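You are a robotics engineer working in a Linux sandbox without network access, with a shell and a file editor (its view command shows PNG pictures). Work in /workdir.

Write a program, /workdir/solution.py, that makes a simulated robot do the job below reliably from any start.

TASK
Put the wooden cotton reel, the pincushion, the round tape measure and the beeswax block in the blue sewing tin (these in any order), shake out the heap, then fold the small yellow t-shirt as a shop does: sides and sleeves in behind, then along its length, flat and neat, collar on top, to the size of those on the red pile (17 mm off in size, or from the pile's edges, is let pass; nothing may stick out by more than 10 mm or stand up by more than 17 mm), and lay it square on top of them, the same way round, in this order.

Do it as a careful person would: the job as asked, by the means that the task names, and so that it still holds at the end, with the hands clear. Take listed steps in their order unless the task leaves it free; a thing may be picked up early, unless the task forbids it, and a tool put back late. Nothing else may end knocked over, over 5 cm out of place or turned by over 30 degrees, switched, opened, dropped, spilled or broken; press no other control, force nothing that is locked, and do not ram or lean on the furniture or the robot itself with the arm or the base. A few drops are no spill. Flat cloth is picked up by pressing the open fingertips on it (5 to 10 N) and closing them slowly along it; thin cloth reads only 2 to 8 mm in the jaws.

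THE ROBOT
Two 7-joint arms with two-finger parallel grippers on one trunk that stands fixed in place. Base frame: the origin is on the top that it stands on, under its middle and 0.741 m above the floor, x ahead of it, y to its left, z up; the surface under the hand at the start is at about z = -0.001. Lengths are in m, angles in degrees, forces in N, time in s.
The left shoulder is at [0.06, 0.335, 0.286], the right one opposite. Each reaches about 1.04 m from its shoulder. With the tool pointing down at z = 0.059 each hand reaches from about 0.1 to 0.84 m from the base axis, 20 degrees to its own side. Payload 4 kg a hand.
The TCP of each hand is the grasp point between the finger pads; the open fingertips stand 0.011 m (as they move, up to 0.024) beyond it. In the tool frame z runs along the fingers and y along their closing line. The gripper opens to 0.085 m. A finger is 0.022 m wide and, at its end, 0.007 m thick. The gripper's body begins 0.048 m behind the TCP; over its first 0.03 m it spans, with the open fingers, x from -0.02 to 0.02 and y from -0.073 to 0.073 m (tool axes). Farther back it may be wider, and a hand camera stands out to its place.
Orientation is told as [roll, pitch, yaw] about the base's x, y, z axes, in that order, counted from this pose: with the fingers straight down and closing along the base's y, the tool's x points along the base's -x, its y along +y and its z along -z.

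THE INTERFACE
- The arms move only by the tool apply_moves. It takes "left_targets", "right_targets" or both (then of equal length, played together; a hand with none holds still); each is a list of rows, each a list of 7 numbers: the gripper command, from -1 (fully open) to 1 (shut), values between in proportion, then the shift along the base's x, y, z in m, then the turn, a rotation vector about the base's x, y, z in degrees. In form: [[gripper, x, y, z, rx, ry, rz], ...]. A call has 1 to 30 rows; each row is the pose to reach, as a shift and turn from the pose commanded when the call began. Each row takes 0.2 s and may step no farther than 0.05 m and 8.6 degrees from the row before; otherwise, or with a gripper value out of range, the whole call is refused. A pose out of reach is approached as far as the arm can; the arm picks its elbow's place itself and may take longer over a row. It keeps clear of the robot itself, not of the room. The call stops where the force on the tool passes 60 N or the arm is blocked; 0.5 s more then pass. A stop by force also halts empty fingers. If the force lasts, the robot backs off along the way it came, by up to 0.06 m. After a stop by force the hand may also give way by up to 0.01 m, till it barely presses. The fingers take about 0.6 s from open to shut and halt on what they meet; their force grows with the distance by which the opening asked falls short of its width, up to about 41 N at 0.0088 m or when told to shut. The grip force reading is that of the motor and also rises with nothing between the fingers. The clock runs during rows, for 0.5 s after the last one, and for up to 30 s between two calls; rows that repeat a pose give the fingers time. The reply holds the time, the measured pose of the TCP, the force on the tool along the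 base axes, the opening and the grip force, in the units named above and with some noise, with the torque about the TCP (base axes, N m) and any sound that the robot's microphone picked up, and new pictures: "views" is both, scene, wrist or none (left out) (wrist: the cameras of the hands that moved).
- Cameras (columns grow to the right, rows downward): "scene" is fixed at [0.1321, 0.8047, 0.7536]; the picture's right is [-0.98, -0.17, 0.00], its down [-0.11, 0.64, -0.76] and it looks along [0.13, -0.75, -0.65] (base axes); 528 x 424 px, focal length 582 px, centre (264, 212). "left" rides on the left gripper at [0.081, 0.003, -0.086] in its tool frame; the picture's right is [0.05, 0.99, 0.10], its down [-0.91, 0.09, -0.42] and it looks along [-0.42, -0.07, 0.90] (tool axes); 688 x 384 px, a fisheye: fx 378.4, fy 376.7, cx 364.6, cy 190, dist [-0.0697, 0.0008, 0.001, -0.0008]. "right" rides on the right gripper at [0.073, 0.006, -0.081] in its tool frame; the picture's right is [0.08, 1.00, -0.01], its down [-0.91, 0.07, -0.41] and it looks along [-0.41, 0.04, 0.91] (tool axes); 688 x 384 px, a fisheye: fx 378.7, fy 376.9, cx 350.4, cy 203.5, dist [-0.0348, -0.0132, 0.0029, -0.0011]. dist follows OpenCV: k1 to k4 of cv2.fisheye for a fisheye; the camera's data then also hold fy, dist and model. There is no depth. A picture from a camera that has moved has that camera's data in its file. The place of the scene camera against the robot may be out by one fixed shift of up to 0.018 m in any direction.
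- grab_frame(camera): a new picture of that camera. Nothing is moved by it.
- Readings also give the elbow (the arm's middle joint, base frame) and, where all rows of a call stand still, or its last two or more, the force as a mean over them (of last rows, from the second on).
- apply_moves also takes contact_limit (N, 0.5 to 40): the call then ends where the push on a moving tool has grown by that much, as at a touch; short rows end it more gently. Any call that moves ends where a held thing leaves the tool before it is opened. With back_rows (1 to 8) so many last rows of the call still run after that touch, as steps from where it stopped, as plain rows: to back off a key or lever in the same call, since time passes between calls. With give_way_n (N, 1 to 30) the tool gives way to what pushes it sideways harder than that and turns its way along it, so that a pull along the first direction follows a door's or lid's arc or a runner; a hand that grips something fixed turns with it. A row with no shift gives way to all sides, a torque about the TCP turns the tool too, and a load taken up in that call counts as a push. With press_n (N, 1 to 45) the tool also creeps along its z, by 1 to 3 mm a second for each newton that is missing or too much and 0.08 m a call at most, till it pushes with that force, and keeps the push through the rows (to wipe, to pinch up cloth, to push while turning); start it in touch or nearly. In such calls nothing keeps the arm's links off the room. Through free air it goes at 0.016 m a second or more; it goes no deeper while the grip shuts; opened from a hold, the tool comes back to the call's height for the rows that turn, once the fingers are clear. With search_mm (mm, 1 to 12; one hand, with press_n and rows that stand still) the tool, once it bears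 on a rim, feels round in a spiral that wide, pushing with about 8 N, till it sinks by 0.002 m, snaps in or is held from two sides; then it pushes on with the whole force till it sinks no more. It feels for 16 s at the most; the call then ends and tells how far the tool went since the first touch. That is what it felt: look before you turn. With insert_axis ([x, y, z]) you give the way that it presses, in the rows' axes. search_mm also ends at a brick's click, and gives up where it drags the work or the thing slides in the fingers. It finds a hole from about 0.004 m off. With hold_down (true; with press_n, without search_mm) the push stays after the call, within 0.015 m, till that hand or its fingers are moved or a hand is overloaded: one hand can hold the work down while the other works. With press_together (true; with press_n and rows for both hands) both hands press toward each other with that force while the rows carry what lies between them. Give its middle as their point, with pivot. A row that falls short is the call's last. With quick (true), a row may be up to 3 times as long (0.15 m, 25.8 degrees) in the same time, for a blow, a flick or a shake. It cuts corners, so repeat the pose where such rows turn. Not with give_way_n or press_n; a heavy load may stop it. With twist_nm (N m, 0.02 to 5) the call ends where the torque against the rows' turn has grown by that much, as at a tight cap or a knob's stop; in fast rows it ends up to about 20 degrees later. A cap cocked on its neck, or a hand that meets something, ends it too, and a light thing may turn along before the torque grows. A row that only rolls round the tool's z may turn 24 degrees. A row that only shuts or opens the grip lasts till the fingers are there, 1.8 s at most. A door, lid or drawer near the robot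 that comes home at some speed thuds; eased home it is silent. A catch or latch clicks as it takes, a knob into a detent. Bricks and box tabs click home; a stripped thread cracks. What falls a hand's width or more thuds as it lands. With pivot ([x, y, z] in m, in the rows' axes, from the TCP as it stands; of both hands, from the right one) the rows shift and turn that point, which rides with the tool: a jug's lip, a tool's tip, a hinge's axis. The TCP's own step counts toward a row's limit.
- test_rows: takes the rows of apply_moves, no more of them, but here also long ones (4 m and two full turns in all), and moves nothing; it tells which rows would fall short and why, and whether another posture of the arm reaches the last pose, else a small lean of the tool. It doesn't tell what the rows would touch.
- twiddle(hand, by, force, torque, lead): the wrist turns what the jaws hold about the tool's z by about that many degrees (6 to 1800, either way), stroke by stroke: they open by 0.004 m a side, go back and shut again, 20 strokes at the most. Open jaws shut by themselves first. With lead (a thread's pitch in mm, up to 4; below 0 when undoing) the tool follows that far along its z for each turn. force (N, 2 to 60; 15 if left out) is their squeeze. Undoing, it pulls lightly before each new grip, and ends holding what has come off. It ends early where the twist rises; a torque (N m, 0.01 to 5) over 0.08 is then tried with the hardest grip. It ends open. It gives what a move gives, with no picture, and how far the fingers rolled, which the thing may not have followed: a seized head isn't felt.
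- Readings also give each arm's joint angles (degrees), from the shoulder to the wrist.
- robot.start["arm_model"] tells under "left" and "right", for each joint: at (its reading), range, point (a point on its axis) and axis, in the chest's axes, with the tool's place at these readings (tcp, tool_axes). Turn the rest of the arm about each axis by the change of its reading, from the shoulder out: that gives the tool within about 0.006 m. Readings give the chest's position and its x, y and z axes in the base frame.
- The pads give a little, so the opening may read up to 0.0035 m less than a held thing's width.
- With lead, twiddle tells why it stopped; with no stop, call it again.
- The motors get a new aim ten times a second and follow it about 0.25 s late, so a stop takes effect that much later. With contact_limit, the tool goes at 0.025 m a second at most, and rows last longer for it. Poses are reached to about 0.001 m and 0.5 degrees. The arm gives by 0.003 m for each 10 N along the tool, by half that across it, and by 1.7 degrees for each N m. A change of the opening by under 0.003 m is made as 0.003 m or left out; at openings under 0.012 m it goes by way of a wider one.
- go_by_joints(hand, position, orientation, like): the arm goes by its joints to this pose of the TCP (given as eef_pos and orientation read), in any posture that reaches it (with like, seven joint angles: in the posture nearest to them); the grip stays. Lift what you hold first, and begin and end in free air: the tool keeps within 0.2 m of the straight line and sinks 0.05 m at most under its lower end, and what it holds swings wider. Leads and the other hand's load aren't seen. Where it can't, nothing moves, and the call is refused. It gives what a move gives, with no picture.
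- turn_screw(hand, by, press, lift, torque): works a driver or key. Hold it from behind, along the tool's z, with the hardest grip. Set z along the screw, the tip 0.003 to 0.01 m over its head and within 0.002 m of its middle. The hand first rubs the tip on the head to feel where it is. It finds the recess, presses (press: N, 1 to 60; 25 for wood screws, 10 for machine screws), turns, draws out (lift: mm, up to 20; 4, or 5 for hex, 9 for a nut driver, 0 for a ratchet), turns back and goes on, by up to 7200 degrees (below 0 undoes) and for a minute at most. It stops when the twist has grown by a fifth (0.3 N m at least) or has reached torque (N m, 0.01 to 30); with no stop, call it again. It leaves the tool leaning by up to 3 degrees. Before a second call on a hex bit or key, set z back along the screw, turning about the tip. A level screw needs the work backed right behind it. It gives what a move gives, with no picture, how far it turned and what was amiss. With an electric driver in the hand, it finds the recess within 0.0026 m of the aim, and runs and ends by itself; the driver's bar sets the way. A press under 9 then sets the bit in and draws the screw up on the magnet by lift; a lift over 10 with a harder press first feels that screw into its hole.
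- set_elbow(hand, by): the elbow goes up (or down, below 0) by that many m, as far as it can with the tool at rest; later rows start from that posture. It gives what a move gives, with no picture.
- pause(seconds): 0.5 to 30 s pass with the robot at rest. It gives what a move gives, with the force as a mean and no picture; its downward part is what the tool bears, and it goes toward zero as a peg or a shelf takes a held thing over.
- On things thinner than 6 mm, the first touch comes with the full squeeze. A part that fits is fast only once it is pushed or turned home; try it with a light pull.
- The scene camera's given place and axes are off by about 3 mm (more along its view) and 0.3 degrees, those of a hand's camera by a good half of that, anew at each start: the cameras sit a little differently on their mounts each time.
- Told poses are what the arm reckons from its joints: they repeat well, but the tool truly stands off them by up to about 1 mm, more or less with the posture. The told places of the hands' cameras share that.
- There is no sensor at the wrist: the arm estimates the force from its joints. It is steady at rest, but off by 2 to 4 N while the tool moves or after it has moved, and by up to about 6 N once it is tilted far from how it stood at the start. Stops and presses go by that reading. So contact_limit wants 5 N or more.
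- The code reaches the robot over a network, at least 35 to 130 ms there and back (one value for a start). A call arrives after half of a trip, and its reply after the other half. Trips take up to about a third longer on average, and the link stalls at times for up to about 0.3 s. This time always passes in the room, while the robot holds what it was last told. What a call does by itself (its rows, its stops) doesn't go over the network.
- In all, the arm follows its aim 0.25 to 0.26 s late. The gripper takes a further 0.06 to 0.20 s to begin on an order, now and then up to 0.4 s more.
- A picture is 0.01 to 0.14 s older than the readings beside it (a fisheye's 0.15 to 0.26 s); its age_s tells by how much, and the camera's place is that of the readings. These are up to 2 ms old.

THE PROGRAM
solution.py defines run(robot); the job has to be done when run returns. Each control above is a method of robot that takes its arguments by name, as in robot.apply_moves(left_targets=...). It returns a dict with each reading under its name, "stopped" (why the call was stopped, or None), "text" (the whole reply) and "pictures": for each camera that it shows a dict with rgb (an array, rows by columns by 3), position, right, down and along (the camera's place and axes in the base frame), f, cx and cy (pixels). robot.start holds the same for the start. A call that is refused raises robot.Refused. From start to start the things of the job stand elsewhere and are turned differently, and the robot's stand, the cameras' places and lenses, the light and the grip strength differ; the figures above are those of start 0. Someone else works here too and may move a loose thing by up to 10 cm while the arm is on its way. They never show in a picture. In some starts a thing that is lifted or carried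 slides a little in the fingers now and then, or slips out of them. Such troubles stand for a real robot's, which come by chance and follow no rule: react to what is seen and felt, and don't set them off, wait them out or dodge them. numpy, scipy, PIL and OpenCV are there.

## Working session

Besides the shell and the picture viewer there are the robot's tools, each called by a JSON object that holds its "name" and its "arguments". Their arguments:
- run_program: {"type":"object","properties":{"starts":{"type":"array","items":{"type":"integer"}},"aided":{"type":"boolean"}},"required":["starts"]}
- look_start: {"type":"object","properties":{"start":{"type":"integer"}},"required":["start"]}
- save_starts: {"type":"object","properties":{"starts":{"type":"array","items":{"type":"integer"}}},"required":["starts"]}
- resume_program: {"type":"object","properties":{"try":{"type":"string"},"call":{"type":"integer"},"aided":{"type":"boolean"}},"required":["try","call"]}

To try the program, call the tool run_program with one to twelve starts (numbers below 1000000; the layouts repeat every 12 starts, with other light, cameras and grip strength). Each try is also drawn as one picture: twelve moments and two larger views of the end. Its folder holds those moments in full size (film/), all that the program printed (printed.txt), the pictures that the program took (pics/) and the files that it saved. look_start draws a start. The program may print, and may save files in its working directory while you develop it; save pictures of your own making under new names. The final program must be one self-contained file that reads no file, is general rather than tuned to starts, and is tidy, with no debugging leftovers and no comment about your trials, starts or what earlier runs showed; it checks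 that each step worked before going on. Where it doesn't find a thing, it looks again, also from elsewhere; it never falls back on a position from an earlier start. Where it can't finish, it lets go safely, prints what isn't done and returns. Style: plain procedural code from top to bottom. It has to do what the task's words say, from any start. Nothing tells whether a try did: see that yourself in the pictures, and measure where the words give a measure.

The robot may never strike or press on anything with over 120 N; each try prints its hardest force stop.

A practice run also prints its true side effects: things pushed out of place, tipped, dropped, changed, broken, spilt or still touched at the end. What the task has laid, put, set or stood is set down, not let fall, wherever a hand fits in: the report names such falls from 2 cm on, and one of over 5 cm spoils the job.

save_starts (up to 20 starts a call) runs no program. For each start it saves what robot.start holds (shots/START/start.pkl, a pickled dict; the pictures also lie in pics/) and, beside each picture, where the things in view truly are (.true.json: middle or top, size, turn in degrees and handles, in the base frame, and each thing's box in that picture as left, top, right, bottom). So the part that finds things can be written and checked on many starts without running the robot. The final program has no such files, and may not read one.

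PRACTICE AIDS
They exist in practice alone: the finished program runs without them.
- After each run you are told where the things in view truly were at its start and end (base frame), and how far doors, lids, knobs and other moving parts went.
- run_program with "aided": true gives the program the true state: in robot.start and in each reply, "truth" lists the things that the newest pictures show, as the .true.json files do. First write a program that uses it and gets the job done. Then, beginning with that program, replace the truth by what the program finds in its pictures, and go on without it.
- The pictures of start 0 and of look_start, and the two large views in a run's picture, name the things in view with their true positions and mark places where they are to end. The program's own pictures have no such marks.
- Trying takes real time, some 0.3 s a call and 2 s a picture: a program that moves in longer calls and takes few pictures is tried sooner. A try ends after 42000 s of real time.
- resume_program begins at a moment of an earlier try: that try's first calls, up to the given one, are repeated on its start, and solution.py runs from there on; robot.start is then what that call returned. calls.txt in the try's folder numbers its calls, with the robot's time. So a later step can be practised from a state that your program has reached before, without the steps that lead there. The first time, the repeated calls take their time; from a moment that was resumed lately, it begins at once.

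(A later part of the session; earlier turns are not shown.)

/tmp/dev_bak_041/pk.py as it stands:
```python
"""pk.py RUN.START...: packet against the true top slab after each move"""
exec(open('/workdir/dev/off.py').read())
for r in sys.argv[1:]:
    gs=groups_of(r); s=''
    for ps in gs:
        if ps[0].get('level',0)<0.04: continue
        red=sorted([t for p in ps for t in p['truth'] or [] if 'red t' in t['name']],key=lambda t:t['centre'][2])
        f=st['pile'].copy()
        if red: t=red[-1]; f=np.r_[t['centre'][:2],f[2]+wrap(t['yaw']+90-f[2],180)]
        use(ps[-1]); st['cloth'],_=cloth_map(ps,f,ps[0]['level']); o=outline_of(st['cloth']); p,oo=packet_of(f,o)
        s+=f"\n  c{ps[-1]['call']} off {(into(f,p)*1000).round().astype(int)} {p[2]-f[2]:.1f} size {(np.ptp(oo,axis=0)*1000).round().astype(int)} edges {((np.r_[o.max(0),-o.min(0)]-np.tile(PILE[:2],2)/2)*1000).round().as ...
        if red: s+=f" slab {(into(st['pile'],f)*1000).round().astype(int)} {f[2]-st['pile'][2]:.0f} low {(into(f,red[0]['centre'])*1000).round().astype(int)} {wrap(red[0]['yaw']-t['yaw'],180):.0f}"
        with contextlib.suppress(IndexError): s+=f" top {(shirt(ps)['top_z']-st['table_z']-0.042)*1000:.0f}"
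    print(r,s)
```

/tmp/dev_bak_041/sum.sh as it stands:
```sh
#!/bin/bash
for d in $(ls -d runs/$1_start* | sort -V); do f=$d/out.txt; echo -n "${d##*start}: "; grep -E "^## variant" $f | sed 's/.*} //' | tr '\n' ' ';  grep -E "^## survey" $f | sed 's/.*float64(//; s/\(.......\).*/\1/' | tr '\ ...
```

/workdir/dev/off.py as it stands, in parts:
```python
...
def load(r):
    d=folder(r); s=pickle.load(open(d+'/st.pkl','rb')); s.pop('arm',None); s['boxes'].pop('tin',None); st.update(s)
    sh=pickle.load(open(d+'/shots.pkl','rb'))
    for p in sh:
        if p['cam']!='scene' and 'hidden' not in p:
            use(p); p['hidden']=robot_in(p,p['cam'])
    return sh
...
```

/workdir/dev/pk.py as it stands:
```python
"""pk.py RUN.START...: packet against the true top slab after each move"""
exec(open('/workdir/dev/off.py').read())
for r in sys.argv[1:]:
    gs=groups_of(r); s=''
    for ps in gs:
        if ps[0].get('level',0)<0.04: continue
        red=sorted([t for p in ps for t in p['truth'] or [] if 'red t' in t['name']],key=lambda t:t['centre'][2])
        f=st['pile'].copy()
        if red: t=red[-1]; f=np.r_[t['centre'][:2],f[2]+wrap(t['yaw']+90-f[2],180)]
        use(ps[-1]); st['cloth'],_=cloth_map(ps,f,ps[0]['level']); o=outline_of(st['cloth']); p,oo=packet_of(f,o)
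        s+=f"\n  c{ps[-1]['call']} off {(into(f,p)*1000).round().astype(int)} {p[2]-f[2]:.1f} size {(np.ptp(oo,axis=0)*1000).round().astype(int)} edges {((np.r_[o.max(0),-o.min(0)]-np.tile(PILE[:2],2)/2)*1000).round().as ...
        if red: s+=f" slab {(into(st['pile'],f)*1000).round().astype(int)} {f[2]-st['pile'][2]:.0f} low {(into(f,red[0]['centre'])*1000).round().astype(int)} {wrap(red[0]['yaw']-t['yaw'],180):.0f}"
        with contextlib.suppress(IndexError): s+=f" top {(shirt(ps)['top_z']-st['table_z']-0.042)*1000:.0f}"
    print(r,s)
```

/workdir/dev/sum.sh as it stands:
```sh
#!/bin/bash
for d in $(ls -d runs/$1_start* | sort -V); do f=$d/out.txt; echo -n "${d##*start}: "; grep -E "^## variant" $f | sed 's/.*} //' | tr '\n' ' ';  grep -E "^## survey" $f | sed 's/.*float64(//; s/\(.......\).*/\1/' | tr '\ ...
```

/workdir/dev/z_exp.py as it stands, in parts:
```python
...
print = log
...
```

{"name": "run_program", "arguments": {"starts": [0,1,2,3,4,5,6,7,8,9,10,11], "aided": true}}

```text
start 0: the program ran to its end; ended at 509 s after 206 calls; force stops 0; side effects: none; picture: runs/042_start0/film.png
truly, at the start (base frame, m): wooden cotton reel middle [0.423, 0.25, 0.031], turned 168.0 degrees; blue sewing tin inside top [0.415, 0.13, 0.014], turned 97.0 degrees; pincushion middle [0.454, 0.296, 0.03], turned 8.0 degrees; round tape measure middle [0.363, 0.304, 0.019], turned -3.0 degrees; beeswax block middle [0.333, 0.249, 0.02], turned 60.0 degrees; small yellow t-shirt middle [0.125, 0.166, 0.031], its own corners (two of the hem, then the upper outer ends) [[0.135, 0.086, 0.001], [0.121, 0.158, 0.001], [0.223, 0.223, 0.0], [0.051, 0.104, 0.0]], the middle of its top edge [0.142, 0.253, 0.005], 21% lying open; blue sewing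 tin middle [0.415, 0.13, 0.028], turned 97.0 degrees; mending board middle [0.407, 0.199, 0.005], turned -83.0 degrees; folded red t-shirt middle [0.081, 0.527, 0.031], turned -99.0 degrees; dark willow basket middle [0.402, -0.233, 0.037], turned 14.0 degrees; folded red t-shirt middle [0.08, 0.523, 0.009], turned -101.0 degrees
truly, at the end (base frame, m): wooden cotton reel middle [0.442, 0.171, 0.035], turned 169.0 degrees; blue sewing tin inside top [0.411, 0.132, 0.014], turned 97.0 degrees; pincushion middle [0.379, 0.16, 0.034], turned 23.0 degrees; round tape measure middle [0.386, 0.095, 0.023], turned 56.0 degrees; beeswax block middle [0.452, 0.107, 0.024], turned 97.0 degrees; small yellow t-shirt middle [0.082, 0.529, 0.052], its own corners (two of the hem, then the upper outer ends) [[0.157, 0.531, 0.05], [0.136, 0.478, 0.05], [0.146, 0.552, 0.051], [0.11, 0.467, 0.055]], the middle of its top edge [0.196, 0.511, 0.037], 28% lying open; blue sewing tin middle [0.411, 0.132, 0.028], turned 97.0 degrees; dark willow basket middle [0.402, -0.233, 0.037], turned 14.0 degrees; mending board middle [0.407, 0.199, 0.005], turned -83.0 degrees; folded red t-shirt middle [0.081, 0.527, 0.031], turned -99.0 degrees; folded red t-shirt middle [0.08, 0.523, 0.009], turned -101.0 degrees

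start 1: the program ran to its end; ended at 912 s after 344 calls; force stops 0; side effects: none; picture: runs/042_start1/film.png
truly, at the start (base frame, m): wooden cotton reel middle [0.469, 0.173, 0.023], turned -149.0 degrees; blue sewing tin inside top [0.49, 0.042, 0.006], turned 107.0 degrees; pincushion middle [0.472, 0.23, 0.022], turned 50.0 degrees; round tape measure middle [0.393, 0.204, 0.011], turned -54.0 degrees; beeswax block middle [0.424, 0.135, 0.012], turned 85.0 degrees; small yellow t-shirt middle [0.168, 0.163, 0.023], its own corners (two of the hem, then the upper outer ends) [[0.149, 0.084, -0.007], [0.162, 0.157, -0.008], [0.28, 0.183, -0.008], [0.078, 0.129, -0.008]], the middle of its top edge [0.213, 0.239, -0.003], 21% lying open; blue sewing tin middle [0.49, 0.042, 0.02], turned 107.0 degrees; blue shorts middle [0.417, 0.742, 0.043], its own corners (two of the hem, then the upper outer ends) [[0.432, 0.802, 0.012], [0.341, 0.737, 0.012], [0.316, 0.751, 0.037], [0.416, 0.843, 0.016]], the middle of its top edge [0.336, 0.712, 0.056], 19% lying open; dark willow basket middle [0.391, -0.208, 0.029], turned 12.0 degrees; mending board middle [0.469, 0.109, -0.003], turned -73.0 degrees; wicker basket middle [0.409, 0.736, 0.029], turned 25.0 degrees
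truly, at the end (base frame, m): wooden cotton reel middle [0.516, 0.079, 0.031], turned -118.0 degrees; blue sewing tin inside top [0.488, 0.041, 0.011], turned 107.0 degrees; pincushion middle [0.454, 0.059, 0.032], turned 50.0 degrees; round tape measure middle [0.472, 0.001, 0.02], turned -55.0 degrees; beeswax block middle [0.532, 0.021, 0.019], turned 107.0 degrees; small yellow t-shirt middle [0.406, 0.201, 0.007], its own corners (two of the hem, then the upper outer ends) [[0.45, 0.339, -0.005], [0.372, 0.41, -0.007], [0.558, 0.252, -0.003], [0.437, 0.055, 0.008]], the middle of its top edge [0.479, 0.033, 0.006], 53% lying open; mending board middle [0.47, 0.109, -0.003], turned -73.0 degrees; blue sewing tin middle [0.489, 0.041, 0.024], turned 107.0 degrees; dark willow basket middle [0.391, -0.208, 0.029], turned 12.0 degrees; folded red t-shirt middle [0.104, 0.529, 0.022], turned -99.0 degrees; folded red t-shirt middle [0.109, 0.516, 0.001], turned -102.0 degrees

start 2: the program ran to its end; ended at 553 s after 216 calls; force stops 0; side effects: none; picture: runs/042_start2/film.png
truly, at the start (base frame, m): wooden cotton reel middle [0.481, 0.24, 0.025], turned 55.0 degrees; blue sewing tin inside top [0.45, 0.138, 0.008], turned -84.0 degrees; pincushion middle [0.45, 0.32, 0.024], turned -138.0 degrees; round tape measure middle [0.371, 0.301, 0.013], turned 22.0 degrees; beeswax block middle [0.368, 0.236, 0.014], turned 25.0 degrees; small yellow t-shirt middle [0.153, 0.093, 0.024], its own corners (two of the hem, then the upper outer ends) [[0.177, 0.015, -0.006], [0.151, 0.084, -0.006], [0.242, 0.165, -0.006], [0.091, 0.02, -0.006]], the middle of its top edge [0.155, 0.182, -0.002], 21% lying open; blue sewing tin middle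 [0.45, 0.138, 0.021], turned -84.0 degrees; mending board middle [0.439, 0.198, -0.002], turned -78.0 degrees; dark willow basket middle [0.403, -0.25, 0.03], turned -20.0 degrees; blue shorts middle [0.331, 0.847, 0.044], its own corners (two of the hem, then the upper outer ends) [[0.353, 0.905, 0.014], [0.255, 0.852, 0.014], [0.232, 0.868, 0.038], [0.342, 0.947, 0.017]], the middle of its top edge [0.247, 0.827, 0.058], 20% lying open
truly, at the end (base frame, m): wooden cotton reel middle [0.484, 0.174, 0.029], turned 55.0 degrees; blue sewing tin inside top [0.449, 0.137, 0.008], turned -84.0 degrees; pincushion middle [0.413, 0.164, 0.028], turned -94.0 degrees; round tape measure middle [0.424, 0.102, 0.017], turned 21.0 degrees; beeswax block middle [0.492, 0.112, 0.018], turned 7.0 degrees; small yellow t-shirt middle [0.121, 0.548, 0.047], its own corners (two of the hem, then the upper outer ends) [[0.223, 0.552, 0.043], [0.2, 0.505, 0.046], [0.118, 0.494, 0.049], [0.117, 0.56, 0.052]], the middle of its top edge [0.228, 0.539, 0.039], 26% lying open; blue sewing tin middle [0.449, 0.137, 0.021], turned -84.0 degrees; folded red t-shirt middle [0.128, 0.543, 0.024], turned -96.0 degrees; mending board middle [0.43, 0.198, -0.002], turned -81.0 degrees; folded red t-shirt middle [0.129, 0.531, 0.003], turned -98.0 degrees

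start 3: the program ran to its end; ended at 693 s after 271 calls; force stops 0; side effects: none; picture: runs/042_start3/film.png
truly, at the start (base frame, m): wooden cotton reel middle [0.513, 0.202, 0.025], turned 99.0 degrees; blue sewing tin inside top [0.463, 0.102, 0.008], turned 91.0 degrees; pincushion middle [0.515, 0.264, 0.024], turned -179.0 degrees; round tape measure middle [0.406, 0.274, 0.013], turned 10.0 degrees; beeswax block middle [0.405, 0.216, 0.014], turned -171.0 degrees; small yellow t-shirt middle [0.213, 0.087, 0.024], its own corners (two of the hem, then the upper outer ends) [[0.209, 0.006, -0.006], [0.208, 0.08, -0.006], [0.321, 0.125, -0.006], [0.13, 0.04, -0.006]], the middle of its top edge [0.246, 0.17, -0.002], 21% lying open; blue sewing tin middle [0.463, 0.102, 0.021], turned 91.0 degrees; mending board middle [0.451, 0.16, -0.002], turned -90.0 degrees; folded red t-shirt middle [0.205, 0.502, 0.024], turned -85.0 degrees; dark willow basket middle [0.346, -0.235, 0.03], turned 30.0 degrees; folded red t-shirt middle [0.209, 0.503, 0.003], turned -86.0 degrees
truly, at the end (base frame, m): wooden cotton reel middle [0.501, 0.134, 0.029], turned 100.0 degrees; blue sewing tin inside top [0.465, 0.103, 0.008], turned 91.0 degrees; pincushion middle [0.433, 0.131, 0.028], turned -179.0 degrees; round tape measure middle [0.436, 0.068, 0.017], turned 10.0 degrees; beeswax block middle [0.507, 0.075, 0.018], turned -179.0 degrees; small yellow t-shirt middle [0.202, 0.521, 0.046], its own corners (two of the hem, then the upper outer ends) [[0.281, 0.551, 0.043], [0.282, 0.507, 0.042], [0.229, 0.566, 0.052], [0.225, 0.496, 0.048]], the middle of its top edge [0.314, 0.505, 0.036], 27% lying open; blue sewing tin middle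 [0.465, 0.103, 0.021], turned 91.0 degrees; mending board middle [0.451, 0.16, -0.002], turned -90.0 degrees; dark willow basket middle [0.346, -0.235, 0.03], turned 30.0 degrees; folded red t-shirt middle [0.204, 0.515, 0.024], turned -85.0 degrees; folded red t-shirt middle [0.211, 0.514, 0.003], turned -89.0 degrees

start 4: the program ran to its end; ended at 604 s after 219 calls; force stops 0; side effects: none; picture: runs/042_start4/film.png
truly, at the start (base frame, m): wooden cotton reel middle [0.48, -0.374, 0.026], turned -80.0 degrees; blue sewing tin inside top [0.448, -0.483, 0.009], turned 88.0 degrees; pincushion middle [0.503, -0.293, 0.025], turned -141.0 degrees; round tape measure middle [0.422, -0.298, 0.014], turned -178.0 degrees; beeswax block middle [0.394, -0.371, 0.015], turned -83.0 degrees; small yellow t-shirt middle [0.158, -0.46, 0.026], its own corners (two of the hem, then the upper outer ends) [[0.159, -0.541, -0.004], [0.154, -0.467, -0.005], [0.263, -0.415, -0.005], [0.078, -0.513, -0.005]], the middle of its top edge [0.184, -0.375, 0.0], 21% lying open; blue sewing tin middle [0.448, -0.483, 0.023], turned 88.0 degrees; mending board middle [0.45, -0.413, 0.0], turned -92.0 degrees; blue shorts middle [0.388, 0.218, 0.046], its own corners (two of the hem, then the upper outer ends) [[0.399, 0.28, 0.015], [0.312, 0.209, 0.015], [0.286, 0.221, 0.04], [0.38, 0.319, 0.019]], the middle of its top edge [0.309, 0.184, 0.059], 19% lying open; folded red t-shirt middle [0.201, -0.106, 0.025], turned -79.0 degrees
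truly, at the end (base frame, m): wooden cotton reel middle [0.48, -0.466, 0.03], turned -80.0 degrees; blue sewing tin inside top [0.444, -0.493, 0.009], turned 88.0 degrees; pincushion middle [0.411, -0.462, 0.029], turned -140.0 degrees; round tape measure middle [0.411, -0.526, 0.018], turned -177.0 degrees; beeswax block middle [0.482, -0.532, 0.019], turned -92.0 degrees; small yellow t-shirt middle [0.204, -0.104, 0.05], its own corners (two of the hem, then the upper outer ends) [[0.267, -0.041, 0.051], [0.299, -0.147, 0.043], [0.207, -0.07, 0.045], [0.246, -0.131, 0.048]], the middle of its top edge [0.31, -0.095, 0.039], 25% lying open; blue sewing tin middle [0.444, -0.493, 0.023], turned 88.0 degrees; mending board middle [0.45, -0.413, 0.0], turned -92.0 degrees; dark willow basket middle [0.284, -0.821, 0.032], turned 0.0 degrees; folded red t-shirt middle [0.208, -0.106, 0.025], turned -78.0 degrees; folded red t-shirt middle [0.216, -0.103, 0.004], turned -80.0 degrees

start 5: the program ran to its end; ended at 576 s after 212 calls; force stops 0; side effects: none; picture: runs/042_start5/film.png
truly, at the start (base frame, m): wooden cotton reel middle [0.493, 0.154, 0.031], turned 51.0 degrees; blue sewing tin inside top [0.452, 0.039, 0.014], turned 84.0 degrees; pincushion middle [0.533, 0.203, 0.03], turned 24.0 degrees; round tape measure middle [0.419, 0.219, 0.019], turned 4.0 degrees; beeswax block middle [0.435, 0.147, 0.02], turned -155.0 degrees; small yellow t-shirt middle [0.152, 0.1, 0.03], its own corners (two of the hem, then the upper outer ends) [[0.172, 0.021, 0.0], [0.15, 0.092, 0.0], [0.243, 0.169, 0.0], [0.087, 0.03, 0.0]], the middle of its top edge [0.158, 0.189, 0.005], 21% lying open; blue sewing tin middle [0.452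, 0.039, 0.027], turned 84.0 degrees; mending board middle [0.459, 0.108, 0.004], turned -96.0 degrees; dark willow basket middle [0.339, -0.324, 0.036], turned -1.0 degrees; folded red t-shirt middle [0.179, 0.505, 0.03], turned -104.0 degrees; folded red t-shirt middle [0.179, 0.497, 0.009], turned -105.0 degrees
truly, at the end (base frame, m): wooden cotton reel middle [0.411, 0.014, 0.035], turned 96.0 degrees; blue sewing tin inside top [0.45, 0.041, 0.014], turned 84.0 degrees; pincushion middle [0.478, 0.008, 0.034], turned 24.0 degrees; round tape measure middle [0.485, 0.071, 0.023], turned 3.0 degrees; beeswax block middle [0.421, 0.078, 0.024], turned 173.0 degrees; small yellow t-shirt middle [0.174, 0.503, 0.053], its own corners (two of the hem, then the upper outer ends) [[0.249, 0.507, 0.05], [0.221, 0.442, 0.05], [0.211, 0.537, 0.058], [0.205, 0.443, 0.06]], the middle of its top edge [0.279, 0.449, 0.041], 28% lying open; folded red t-shirt middle [0.179, 0.509, 0.03], turned -105.0 degrees; folded red t-shirt middle [0.182, 0.497, 0.009], turned -105.0 degrees

start 6: the program ran to its end; ended at 605 s after 227 calls; force stops 0; side effects: none; picture: runs/042_start6/film.png
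truly, at the start (base frame, m): wooden cotton reel middle [0.471, 0.147, 0.023], turned 156.0 degrees; blue sewing tin inside top [0.478, 0.024, 0.006], turned 124.0 degrees; pincushion middle [0.439, 0.198, 0.022], turned 138.0 degrees; round tape measure middle [0.38, 0.166, 0.011], turned 160.0 degrees; beeswax block middle [0.386, 0.081, 0.012], turned -141.0 degrees; small yellow t-shirt middle [0.184, 0.113, 0.023], its own corners (two of the hem, then the upper outer ends) [[0.181, 0.032, -0.007], [0.18, 0.105, -0.007], [0.292, 0.151, -0.008], [0.102, 0.064, -0.008]], the middle of its top edge [0.217, 0.196, -0.004], 21% lying open; blue sewing tin middle [0.478, 0.024, 0.02], turned 124.0 degrees; mending board middle [0.452, 0.078, -0.003], turned -67.0 degrees; blue shorts middle [0.444, 0.724, 0.043], its own corners (two of the hem, then the upper outer ends) [[0.507, 0.717, 0.012], [0.43, 0.798, 0.012], [0.44, 0.825, 0.037], [0.544, 0.738, 0.016]], the middle of its top edge [0.405, 0.8, 0.056], 20% lying open; dark willow basket middle [0.297, -0.299, 0.029], turned -14.0 degrees; wicker basket middle [0.437, 0.73, 0.029], turned -57.0 degrees; folded red t-shirt middle [0.171, 0.513, 0.022], turned -82.0 degrees; folded red t-shirt middle [0.176, 0.515, 0.001], turned -84.0 degrees
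truly, at the end (base frame, m): wooden cotton reel middle [0.495, 0.071, 0.027], turned 157.0 degrees; blue sewing tin inside top [0.482, 0.025, 0.006], turned 124.0 degrees; pincushion middle [0.44, 0.033, 0.026], turned 88.0 degrees; round tape measure middle [0.473, -0.013, 0.015], turned 160.0 degrees; beeswax block middle [0.53, 0.021, 0.016], turned -145.0 degrees; small yellow t-shirt middle [0.135, 0.509, 0.044], its own corners (two of the hem, then the upper outer ends) [[0.205, 0.539, 0.041], [0.212, 0.485, 0.043], [0.134, 0.445, 0.041], [0.171, 0.456, 0.055]], the middle of its top edge [0.25, 0.481, 0.034], 28% lying open; blue sewing tin middle [0.482, 0.025, 0.02], turned 124.0 degrees; mending board middle [0.452, 0.078, -0.003], turned -67.0 degrees; folded red t-shirt middle [0.156, 0.503, 0.022], turned -86.0 degrees

start 7: the program ran to its end; ended at 799 s after 301 calls; force stops 0; side effects: none; picture: runs/042_start7/film.png
truly, at the start (base frame, m): wooden cotton reel middle [0.332, 0.143, 0.026], turned 35.0 degrees; blue sewing tin inside top [0.395, 0.043, 0.009], turned 142.0 degrees; pincushion middle [0.247, 0.173, 0.025], turned 81.0 degrees; round tape measure middle [0.21, 0.102, 0.014], turned 67.0 degrees; beeswax block middle [0.285, 0.079, 0.015], turned -70.0 degrees; small yellow t-shirt middle [0.171, -0.161, 0.026], its own corners (two of the hem, then the upper outer ends) [[0.237, -0.208, -0.004], [0.174, -0.169, -0.004], [0.196, -0.05, -0.005], [0.167, -0.257, -0.005]], the middle of its top edge [0.117, -0.091, 0.0], 21% lying open; blue sewing tin middle [0.395, 0.043, 0.023], turned 142.0 degrees; dark willow basket middle [0.517, -0.305, 0.032], turned 36.0 degrees; mending board middle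 [0.33, 0.077, 0.0], turned -33.0 degrees
truly, at the end (base frame, m): wooden cotton reel middle [0.383, 0.098, 0.03], turned 36.0 degrees; blue sewing tin inside top [0.387, 0.045, 0.009], turned 142.0 degrees; pincushion middle [0.342, 0.045, 0.029], turned 80.0 degrees; round tape measure middle [0.391, 0.005, 0.018], turned 66.0 degrees; beeswax block middle [0.429, 0.06, 0.019], turned -39.0 degrees; small yellow t-shirt middle [-0.127, 0.143, 0.049], its own corners (two of the hem, then the upper outer ends) [[-0.084, 0.226, 0.043], [-0.053, 0.161, 0.049], [-0.096, 0.201, 0.051], [-0.081, 0.097, 0.065]], the middle of its top edge [-0.072, 0.246, 0.038], 27% lying open; folded red t-shirt middle [-0.123, 0.145, 0.026], turned -43.0 degrees; blue shorts middle [-0.23, 0.429, 0.046], its own corners (two of the hem, then the upper outer ends) [[-0.21, 0.488, 0.016], [-0.305, 0.43, 0.016], [-0.33, 0.446, 0.04], [-0.223, 0.53, 0.019]], the middle of its top edge [-0.313, 0.406, 0.06], 19% lying open; folded red t-shirt middle [-0.118, 0.149, 0.004], turned -44.0 degrees; wicker basket middle [-0.238, 0.424, 0.032], turned 21.0 degrees

start 8: the program ran to its end; ended at 568 s after 215 calls; force stops 0; side effects: none; picture: runs/042_start8/film.png
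truly, at the start (base frame, m): wooden cotton reel middle [0.518, -0.006, 0.032], turned -38.0 degrees; blue sewing tin inside top [0.421, -0.092, 0.015], turned 76.0 degrees; pincushion middle [0.519, 0.073, 0.031], turned 48.0 degrees; round tape measure middle [0.454, 0.085, 0.02], turned 134.0 degrees; beeswax block middle [0.406, 0.021, 0.021], turned -32.0 degrees; small yellow t-shirt middle [0.178, -0.023, 0.032], its own corners (two of the hem, then the upper outer ends) [[0.179, -0.104, 0.001], [0.174, -0.031, 0.001], [0.283, 0.022, 0.001], [0.098, -0.076, 0.001]], the middle of its top edge [0.205, 0.061, 0.006], 21% lying open; blue sewing tin middle [0.421, -0.092, 0.029], turned 76.0 degrees; mending board middle [0.451, -0.027, 0.006], turned -110.0 degrees; folded red t-shirt middle [0.273, 0.348, 0.031], turned -115.0 degrees; folded red t-shirt middle [0.271, 0.339, 0.01], turned -117.0 degrees; dark willow basket middle [0.268, -0.4, 0.038], turned -14.0 degrees
truly, at the end (base frame, m): wooden cotton reel middle [0.374, -0.108, 0.036], turned -35.0 degrees; blue sewing tin inside top [0.418, -0.088, 0.015], turned 76.0 degrees; pincushion middle [0.44, -0.123, 0.035], turned 93.0 degrees; round tape measure middle [0.457, -0.064, 0.024], turned 135.0 degrees; beeswax block middle [0.389, -0.047, 0.025], turned -14.0 degrees; small yellow t-shirt middle [0.259, 0.359, 0.054], its own corners (two of the hem, then the upper outer ends) [[0.358, 0.343, 0.05], [0.327, 0.296, 0.051], [0.274, 0.297, 0.055], [0.249, 0.304, 0.058]], the middle of its top edge [0.363, 0.322, 0.05], 26% lying open; folded red t-shirt middle [0.273, 0.349, 0.031], turned -114.0 degrees; dark willow basket middle [0.268, -0.4, 0.038], turned -14.0 degrees; folded red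 t-shirt middle [0.273, 0.337, 0.01], turned -116.0 degrees; blue sewing tin middle [0.418, -0.088, 0.029], turned 76.0 degrees

start 9: the program ran to its end; ended at 510 s after 216 calls; force stops 0; side effects: none; picture: runs/042_start9/film.png
truly, at the start (base frame, m): wooden cotton reel middle [0.418, 0.3, 0.023], turned 77.0 degrees; blue sewing tin inside top [0.415, 0.177, 0.006], turned 111.0 degrees; pincushion middle [0.396, 0.352, 0.022], turned 87.0 degrees; round tape measure middle [0.289, 0.313, 0.011], turned -104.0 degrees; beeswax block middle [0.313, 0.256, 0.012], turned -174.0 degrees; small yellow t-shirt middle [0.102, 0.154, 0.023], its own corners (two of the hem, then the upper outer ends) [[0.108, 0.073, -0.007], [0.098, 0.146, -0.008], [0.204, 0.205, -0.008], [0.026, 0.096, -0.008]], the middle of its top edge [0.124, 0.24, -0.004], 21% lying open; blue sewing tin middle [0.415, 0.177, 0.02], turned 111.0 degrees; dark willow basket middle [0.348, -0.216, 0.029], turned -11.0 degrees; mending board middle [0.386, 0.233, -0.003], turned -65.0 degrees
truly, at the end (base frame, m): wooden cotton reel middle [0.437, 0.232, 0.027], turned 77.0 degrees; blue sewing tin inside top [0.417, 0.183, 0.006], turned 112.0 degrees; pincushion middle [0.376, 0.203, 0.026], turned 87.0 degrees; round tape measure middle [0.401, 0.148, 0.015], turned -103.0 degrees; beeswax block middle [0.463, 0.171, 0.016], turned -158.0 degrees; small yellow t-shirt middle [-0.004, 0.514, 0.046], its own corners (two of the hem, then the upper outer ends) [[0.061, 0.567, 0.039], [0.055, 0.515, 0.041], [0.061, 0.575, 0.048], [0.044, 0.464, 0.053]], the middle of its top edge [0.098, 0.546, 0.032], 26% lying open; blue sewing tin middle [0.417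, 0.183, 0.02], turned 112.0 degrees; mending board middle [0.386, 0.233, -0.003], turned -65.0 degrees; folded red t-shirt middle [-0.012, 0.503, 0.022], turned -75.0 degrees; folded red t-shirt middle [-0.003, 0.502, 0.001], turned -78.0 degrees

start 10: the program ran to its end; ended at 744 s after 290 calls; force stops 0; side effects: none; picture: runs/042_start10/film.png
truly, at the start (base frame, m): wooden cotton reel middle [0.477, 0.137, 0.028], turned 13.0 degrees; blue sewing tin inside top [0.41, 0.017, 0.011], turned 88.0 degrees; pincushion middle [0.461, 0.19, 0.027], turned -15.0 degrees; round tape measure middle [0.365, 0.191, 0.016], turned -57.0 degrees; beeswax block middle [0.37, 0.135, 0.017], turned -159.0 degrees; small yellow t-shirt middle [0.171, 0.076, 0.028], its own corners (two of the hem, then the upper outer ends) [[0.16, -0.005, -0.003], [0.165, 0.069, -0.003], [0.281, 0.105, -0.003], [0.084, 0.035, -0.003]], the middle of its top edge [0.21, 0.155, 0.001], 21% lying open; blue sewing tin middle [0.41, 0.017, 0.024], turned 88.0 degrees; mending board middle [0.413, 0.087, 0.001], turned -92.0 degrees; folded red t-shirt middle [0.191, 0.504, 0.027], turned -100.0 degrees; dark willow basket middle [0.314, -0.279, 0.033], turned -8.0 degrees; folded red t-shirt middle [0.192, 0.496, 0.006], turned -101.0 degrees
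truly, at the end (base frame, m): wooden cotton reel middle [0.447, 0.045, 0.037], turned 12.0 degrees; blue sewing tin inside top [0.409, 0.014, 0.016], turned 88.0 degrees; pincushion middle [0.378, 0.045, 0.038], turned -17.0 degrees; round tape measure middle [0.376, -0.017, 0.026], turned -57.0 degrees; beeswax block middle [0.449, -0.016, 0.025], turned -93.0 degrees; small yellow t-shirt middle [0.436, 0.094, 0.007], its own corners (two of the hem, then the upper outer ends) [[0.342, 0.353, 0.007], [0.527, 0.119, 0.018], [0.34, -0.155, 0.004], [0.613, 0.219, 0.001]], the middle of its top edge [0.549, -0.029, -0.003], 67% lying open; blue sewing tin middle [0.409, 0.014, 0.03], turned 88.0 degrees; dark willow basket middle [0.314, -0.279, 0.033], turned -8.0 degrees; folded red t-shirt middle [0.191, 0.504, 0.027], turned -100.0 degrees; folded red t-shirt middle [0.192, 0.496, 0.006], turned -101.0 degrees; mending board middle [0.413, 0.087, 0.001], turned -92.0 degrees

start 11: the program ran to its end; ended at 786 s after 289 calls; force stops 0; side effects: none; picture: runs/042_start11/film.png
truly, at the start (base frame, m): wooden cotton reel middle [0.36, 0.068, 0.026], turned -79.0 degrees; blue sewing tin inside top [0.39, -0.043, 0.009], turned -46.0 degrees; pincushion middle [0.321, 0.126, 0.025], turned -8.0 degrees; round tape measure middle [0.247, 0.062, 0.014], turned 72.0 degrees; beeswax block middle [0.304, 0.023, 0.015], turned 53.0 degrees; small yellow t-shirt middle [0.094, -0.114, 0.026], its own corners (two of the hem, then the upper outer ends) [[0.133, -0.186, -0.005], [0.094, -0.123, -0.005], [0.167, -0.026, -0.005], [0.048, -0.198, -0.005]], the middle of its top edge [0.079, -0.027, 0.0], 21% lying open; dark willow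 basket middle [0.471, -0.372, 0.032], turned 4.0 degrees; blue sewing tin middle [0.39, -0.043, 0.023], turned -46.0 degrees; mending board middle [0.352, 0.013, 0.0], turned -48.0 degrees
truly, at the end (base frame, m): wooden cotton reel middle [0.397, 0.01, 0.03], turned -79.0 degrees; blue sewing tin inside top [0.392, -0.035, 0.009], turned -45.0 degrees; pincushion middle [0.349, -0.04, 0.029], turned 8.0 degrees; round tape measure middle [0.393, -0.076, 0.018], turned 27.0 degrees; beeswax block middle [0.44, -0.026, 0.019], turned 45.0 degrees; small yellow t-shirt middle [-0.081, 0.186, 0.047], its own corners (two of the hem, then the upper outer ends) [[-0.043, 0.251, 0.046], [-0.011, 0.212, 0.045], [-0.066, 0.242, 0.05], [-0.008, 0.202, 0.052]], the middle of its top edge [-0.001, 0.269, 0.021], 28% lying open; blue sewing tin middle [0.392, -0.035, 0.023], turned -45.0 degrees; mending board middle [0.352, 0.013, 0.0], turned -48.0 degrees; folded red t-shirt middle [-0.087, 0.171, 0.025], turned -46.0 degrees; folded red t-shirt middle [-0.086, 0.177, 0.004], turned -47.0 degrees
```

```bash
cd /workdir; dev/sum.sh 042 420 | sed 's/ov 0/ /g'; python3 dev/pk.py 042.{0,2,3,4,5,6,7,8,9,11} | awk '/^042/{if(p)print p; print; f=1; p=""; next} f{print; f=0; next} {p=$0} END{print p}'; python3 dev/res.py 042.{0,2,3,4,5,6,7,8,9,11}
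```

```text
0: (0, -0.001) -0.0004  .94; .95; .89; .91; .92; .92;real total 1915;
1: (1, -0.009) -0.0089  .91; .93;AGAIN: an arm has no room for its move; .92; .91; .83; .82; .74;AGAIN: the folded shirt is out of shape;AGAIN: the yellow shirt is not to be seen; .67;AGAIN: the shirt is still tangled;Not done: folding the shirt onto the pile;real total 3299;
2: (2, -0.007) -0.0087  .95; .94; .9; .9; .91; .92;real total 2020;
3: (3, -0.007) -0.0064  .95; .94; .91; .91; .92; .91; .9; .9; .9;real total 1866;
4: (4, -0.006) -0.0051  .94; .93; .88; .89; .89; .89; .89;real total 1930;
5: (5, -0.001) -0.0005  .93; .93; .89; .86; .92; .9; .9;real total 1865;
6: (6, -0.009) -0.0086  .93; .96; .9; .9; .9; .89; .9; .9;real total 1883;
7: (7, -0.006) -0.0057  .94; .91; .93; .93; .9; .9; .9; .91; .91; .91;real total 1966;
8: (8, 0.0) 0.00079  .94; .94; .89; .89; .89; .92; .92;real total 1798;
9: (9, -0.009) -0.0088  .94; .9; .88; .85; .87; .88; .88;real total 1699;
10: (10, -0.004) -0.0041  .92; .95; .89; .88; .86; .86;AGAIN: the shirt does not lie square on the pile;AGAIN: the cloth left a hand; .77;AGAIN: the shirt is still tangled; .76;AGAIN: the shirt is still tangled;Not done: folding the shirt onto the pile;real total 3224;
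11: (11, -0.006) -0.0058  .94; .96; .91; .92; .93; .93; .9; .93; .92;real total 2026;
042.0 
  c184 off [ 7 -1] -4.0 size [244 190] edges [12  2  7  4] slab [3 2] -1 low [ 0 -4] -2 top 30
  c185 off [ 6 -1] -3.9 size [244 190] edges [12  2  7  4] slab [3 2] -1 low [ 0 -4] -2 top 30
042.2 
  c191 off [0 8] -3.8 size [225 191] edges [ 3 10  5  0] slab [ 1 -1] 0 low [  2 -12] -2 top 45
  c193 off [0 8] -3.9 size [224 190] edges [ 3 10  5  0] slab [ 1 -1] 0 low [  2 -12] -2 top 45
042.3 
  c215 off [ 5 10] -4.0 size [229 192] edges [ 8 12 -2  4] slab [-31 -14] -27 low [26 -4] -3 top 33
  c245 off [7 5] -2.2 size [228 189] edges [ 8  6 -4  4] slab [-5  4] -1 low [ 7 -2] -4 top 33
042.4 
  c187 off [6 0] -0.7 size [231 180] edges [ 7 -4  1  0] slab [-44   2] 1 low [36  0] -3 top 33
  c199 off [2 3] -0.3 size [228 184] edges [ 3  2  3 -2] slab [-2  1] 0 low [8 1] -2 top 33
042.5 
  c181 off [ 2 -8] -0.7 size [234 190] edges [ 5 -6  7 12] slab [-31   4] -2 low [ 22 -11] 0 top 36
  c189 off [ 4 -7] -0.4 size [238 186] edges [ 8 -8  7 10] slab [-3  6] -2 low [  6 -11] 0 top 36
042.6 
  c189 off [-14  12] -3.7 size [243 197] edges [-6 16 25  6] slab [-95  34] -22 low [32 -9] -2 top 33
  c207 off [-7 13] -5.7 size [238 196] edges [-2 16 19  6] slab [-5 -4] -2 low [13  3] -3 top 33
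042.7 
  c230 off [2 4] -0.9 size [240 193] edges [8 6 8 2] slab [ -5 -23] -38 low [13  0] 1 top 41
  c272 off [2 7] -0.5 size [240 191] edges [8 8 8 0] slab [-3  1] 0 low [ 6 -1] -1 top 41
042.8 
  c183 off [-11   1] 1.3 size [227 183] edges [-11   0  16  -4] slab [-16   0] 0 low [ 14 -10] -2 top 37
  c194 off [-12   6] 1.0 size [231 189] edges [-9  6 19 -2] slab [-1  0] 1 low [  5 -11] -2 top 37
042.9 
  c183 off [22  9] 3.9 size [236 184] edges [ 29   6 -11 -12] slab [-20   1] 2 low [22 -4] -3 top 37
  c195 off [14 13] 3.4 size [239 182] edges [ 21   8  -2 -16] slab [2 1] 2 low [ 8 -3] -3 top 37
042.11 
  c235 off [15  9] 1.5 size [243 193] edges [21 14 -2 -6] slab [-16 -31] -37 low [17  6] 0 top 36
  c264 off [17  8] 1.6 size [241 197] edges [23 18 -4 -4] slab [-12   0] 2 low [5 4] -1 top 36
042.0 extent [-0.114 -0.096] [0.124 0.1  ] H med/90/max [0.014 0.022 0.034] [np.float64(0.03)]
042.2 extent [-0.118 -0.091] [0.114 0.103] H med/90/max [0.024 0.032 0.066] [np.float64(0.045)]
042.3 extent [-0.116 -0.091] [0.116 0.11 ] H med/90/max [0.022 0.028 0.04 ] [np.float64(0.033)]
042.4 extent [-0.116 -0.092] [0.113 0.092] H med/90/max [0.02  0.026 0.044] [np.float64(0.033)]
042.5 extent [-0.12 -0.1 ] [0.116 0.092] H med/90/max [0.02  0.028 0.066] [np.float64(0.036)]
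042.6 extent [-0.138 -0.104] [0.1   0.111] H med/90/max [0.018 0.024 0.03 ] [np.float64(0.033)]
042.7 extent [-0.125 -0.089] [0.118 0.1  ] H med/90/max [0.022 0.03  0.064] [np.float64(0.041)]
042.8 extent [-0.131 -0.089] [0.095 0.096] H med/90/max [0.024 0.032 0.038] [np.float64(0.037)]
042.9 extent [-0.11 -0.08] [0.135 0.109] H med/90/max [0.022 0.032 0.06 ] [np.float64(0.037)]
042.11 extent [-0.121 -0.092] [0.12  0.111] H med/90/max [0.02  0.028 0.056] [np.float64(0.036)]
```

View /workdir/pics/a.png

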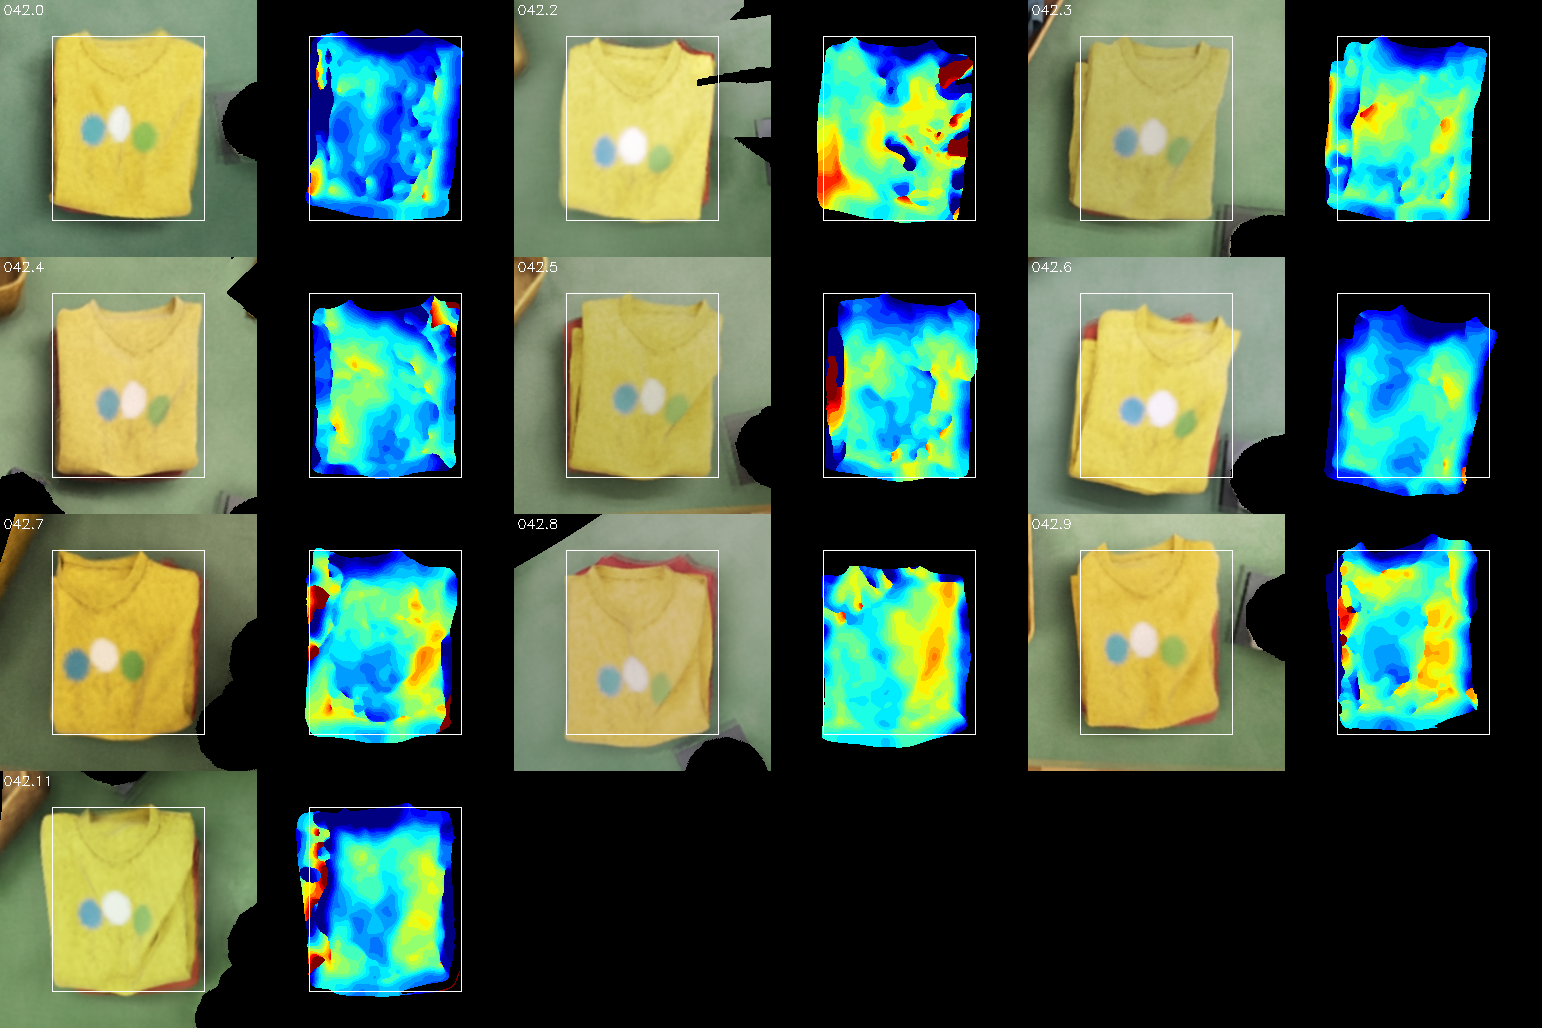

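```bash
cd /workdir && python3 - <<'E'
exec(open('/workdir/dev/off.py').read())
for r in ('042.0','042.4'):
    sh=load(r)
    for t in sh[-1]['truth']:
        if 't-shirt' in t['name']: print(t)
E
for n in 6 8 9 11 10; do echo == $n; grep -E "^## (follow_pile|edges_off|best_landing)|Trouble" runs/042_start$n/out.txt | sed -E 's/\(array\([^)]*\), //; s/array//g; s/ +/ /g' | head -9 | tr '\n' ';' | sed 's/## //g; s/ call//g'; echo; done; grep -B9 "Trouble" runs/042_start1/out.txt | grep -v snap | cut -c1-230 | head -12
```

```text
{'name': 'small yellow t-shirt', 'centre': [0.082, 0.529, 0.052], 'corners': [[0.204, 0.598, 0.053], [0.004, 0.635, 0.056], [-0.035, 0.472, 0.042], [0.161, 0.42, 0.06]], 'top_z': 0.072, 'own_corners': [[0.157, 0.531, 0.05], [0.136, 0.478, 0.05], [0.146, 0.552, 0.051], [0.11, 0.467, 0.055]], 'lies_open': 0.28, 'neck': [0.196, 0.511, 0.037]}
{'name': 'folded red t-shirt', 'centre': [0.081, 0.527, 0.031], 'size': [0.189, 0.229, 0.021], 'yaw': -99.0, 'tilt': 0, 'foot_top_z': [0.02, 0.041]}
{'name': 'folded red t-shirt', 'centre': [0.08, 0.523, 0.009], 'size': [0.189, 0.229, 0.021], 'yaw': -101.0, 'tilt': 0, 'foot_top_z': [-0.003, 0.022]}
{'name': 'small yellow t-shirt', 'centre': [0.204, -0.104, 0.05], 'corners': [[0.324, -0.169, 0.06], [0.287, -0.004, 0.055], [0.093, -0.041, 0.049], [0.125, -0.199, 0.055]], 'top_z': 0.07, 'own_corners': [[0.267, -0.041, 0.051], [0.299, -0.147, 0.043], [0.207, -0.07, 0.045], [0.246, -0.131, 0.048]], 'lies_open': 0.25, 'neck': [0.31, -0.095, 0.039]}
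{'name': 'folded red t-shirt', 'centre': [0.208, -0.106, 0.025], 'size': [0.189, 0.229, 0.021], 'yaw': -78.0, 'tilt': 0, 'foot_top_z': [0.015, 0.036]}
{'name': 'folded red t-shirt', 'centre': [0.216, -0.103, 0.004], 'size': [0.189, 0.229, 0.021], 'yaw': -80.0, 'tilt': 0, 'foot_top_z': [-0.008, 0.017]}
== 6
best_landing 66 (None, 62, -31);best_landing 149 (None, 62, -31);follow_pile 179 ([-0.046, 0.005]), 330);follow_pile 181 ([-0.089, 0.03 ]), 330);follow_pile 183 ([-0.119, 0.047]), 330);follow_pile 189 ([-0.151, 0.067]), 318);edges_off 189 [ 0.057 0.026 -0.022 -0.004];follow_pile 195 ([-0.011, -0.055]), 329);edges_off 195 [-0.009 0.012 0.029 0.001];
== 8
best_landing 72 (None, 38, 0);best_landing 161 (None, 37, 0);follow_pile 173 ([-0.012, 0. ]), 0);follow_pile 175 ([-0.012, 0. ]), 0);follow_pile 183 ([-0.012, 0. ]), 0);edges_off 183 [-0.009 0. 0.015 -0.004];follow_pile 193 ([0.004, 0. ]), 0);edges_off 193 [-0.01 0.008 0.019 -0.004];follow_pile 194 ([0.004, 0. ]), 0);
== 9
best_landing 76 (None, 32, 0);best_landing 164 (None, 33, 0);follow_pile 173 ([-0.018, 0. ]), 0);follow_pile 175 ([-0.022, 0. ]), 0);follow_pile 183 ([-0.016, -0.004]), 0);edges_off 183 [ 0.027 0.014 -0.008 -0.016];follow_pile 191 ([-0. , -0.002]), 0);edges_off 191 [ 0.023 0.012 -0.001 -0.016];follow_pile 195 ([-0., 0.]), 0);
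== 11
best_landing 88 (None, 74, -40);best_landing 178 (None, 74, -40);follow_pile 219 ([-0.006, -0.028]), -38);follow_pile 221 ([-0.008, -0.026]), -38);follow_pile 235 ([-0.008, -0.026]), -38);edges_off 235 [ 0.021 0.012 -0.001 -0.004];follow_pile 247 ([ 0.005, -0.036]), -38);edges_off 247 [ 0.017 0.012 0.001 -0.002];follow_pile 255 ([-0.059, -0.026]), -12);
== 10
best_landing 73 (None, 40, 0);best_landing 164 (None, 40, 0);follow_pile 173 ([-0.004, 0.005]), 0);follow_pile 175 ([-0.004, 0.005]), 0);follow_pile 181 ([-0.004, 0.005]), -2);edges_off 181 [ 0.017 0.045 0.008 -0.028];follow_pile 182 ([-0.004, 0.005]), -1);edges_off 182 [ 0.017 0.045 0.007 -0.029];Trouble with folding the shirt onto the pile: the shirt does not lie square on the pile;
[142] go_by 3s t 355.3 +5.4 | r [0.51  0.119 0.382] lean 34 gap 0.0253 F [1.1, 2.4, 0.0] q [27, 52, -5, 16, -32, 110, 46]
## see_cloth call 144 
[145] go_by 4s t 362.8 +7.5 cpu 1.5 | l [0.488 0.471 0.121] lean 25 gap 0.0253 F [-0.9, -0.7, -2.5] q [-23, 19, 1, 127, -39, 13, 56]
[146] go_by 5s t 370.1 +7.3 | r [0.212 0.369 0.121] lean 8 gap 0.0253 F [0.3, 2.9, -2.5] q [75, 62, 1, 34, -7, 79, -69]
[147] apply 1s t 371.8 +1.7 | l [0.487 0.471 0.046] lean 35 gap 0.04 F [-0.7, 0.4, -1.6] q [-59, 44, -43, 139, -24, -30, 53] | r [0.211 0.369 0.041] lean 0 gap 0.0403 F [-0.8, -0.1, -1.6] q [79, 73, 4, 23, -4, 84, -72]
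[148] apply 9s t 374.2 +2.4 | l [0.488 0.472 0.004] lean 25 gap 0.0403 F [-0.2, 0.2, -1.0] q [-45, 43, -29, 131, -35, -17, 59] | r [ 0.213  0.368 -0.002] lean 0 gap 0.0403 F [-1.3, 1.9, 0.5] q [78, 76, 4, 25, -4, 80, -71]
[149] apply 34s t 377.1 +2.9 | l [ 0.496  0.454 -0.002] lean 25 gap 0.0029 F [0.1, 2.5, 6.9] q [-42, 44, -29, 131, -36, -20, 57] | r [ 0.214  0.352 -0.007] lean 1 gap 0.0024 F [-0.4, 3.6, 8.2] q [78, 71, 4, 38, -4, 71, -71]
Trouble with folding the shirt onto the pile: an arm has no room for its move
--
## follow_pile call 260 (array([  0.11 ,   0.51 , 343.299]), array([-0.002, -0.024]), -10)
[261] apply 8s t 713.7 +0.9 | l [0.017 0.545 0.056] lean 16 gap 0.0024 F [0.6, 0.6, -1.8] q [-60, 31, 45, 132, -20, 41, 47]
[262] apply 7s t 714.4 +0.7 | l [0.016 0.545 0.048] lean 16 gap 0.0024 F [0.7, 1.2, 0.3] q [-61, 32, 43, 133, -21, 39, 48]
```

```bash
cd /workdir && python3 dev/sc.py 0.27 0.7 c9 042.1:3,4,5,6,7,8,9,10,11,12,13,14,15,16,17,18,19,20 042.10:6,7,8,9,10,11,12,13,14,15,16,17
```

```text
(no output)
```

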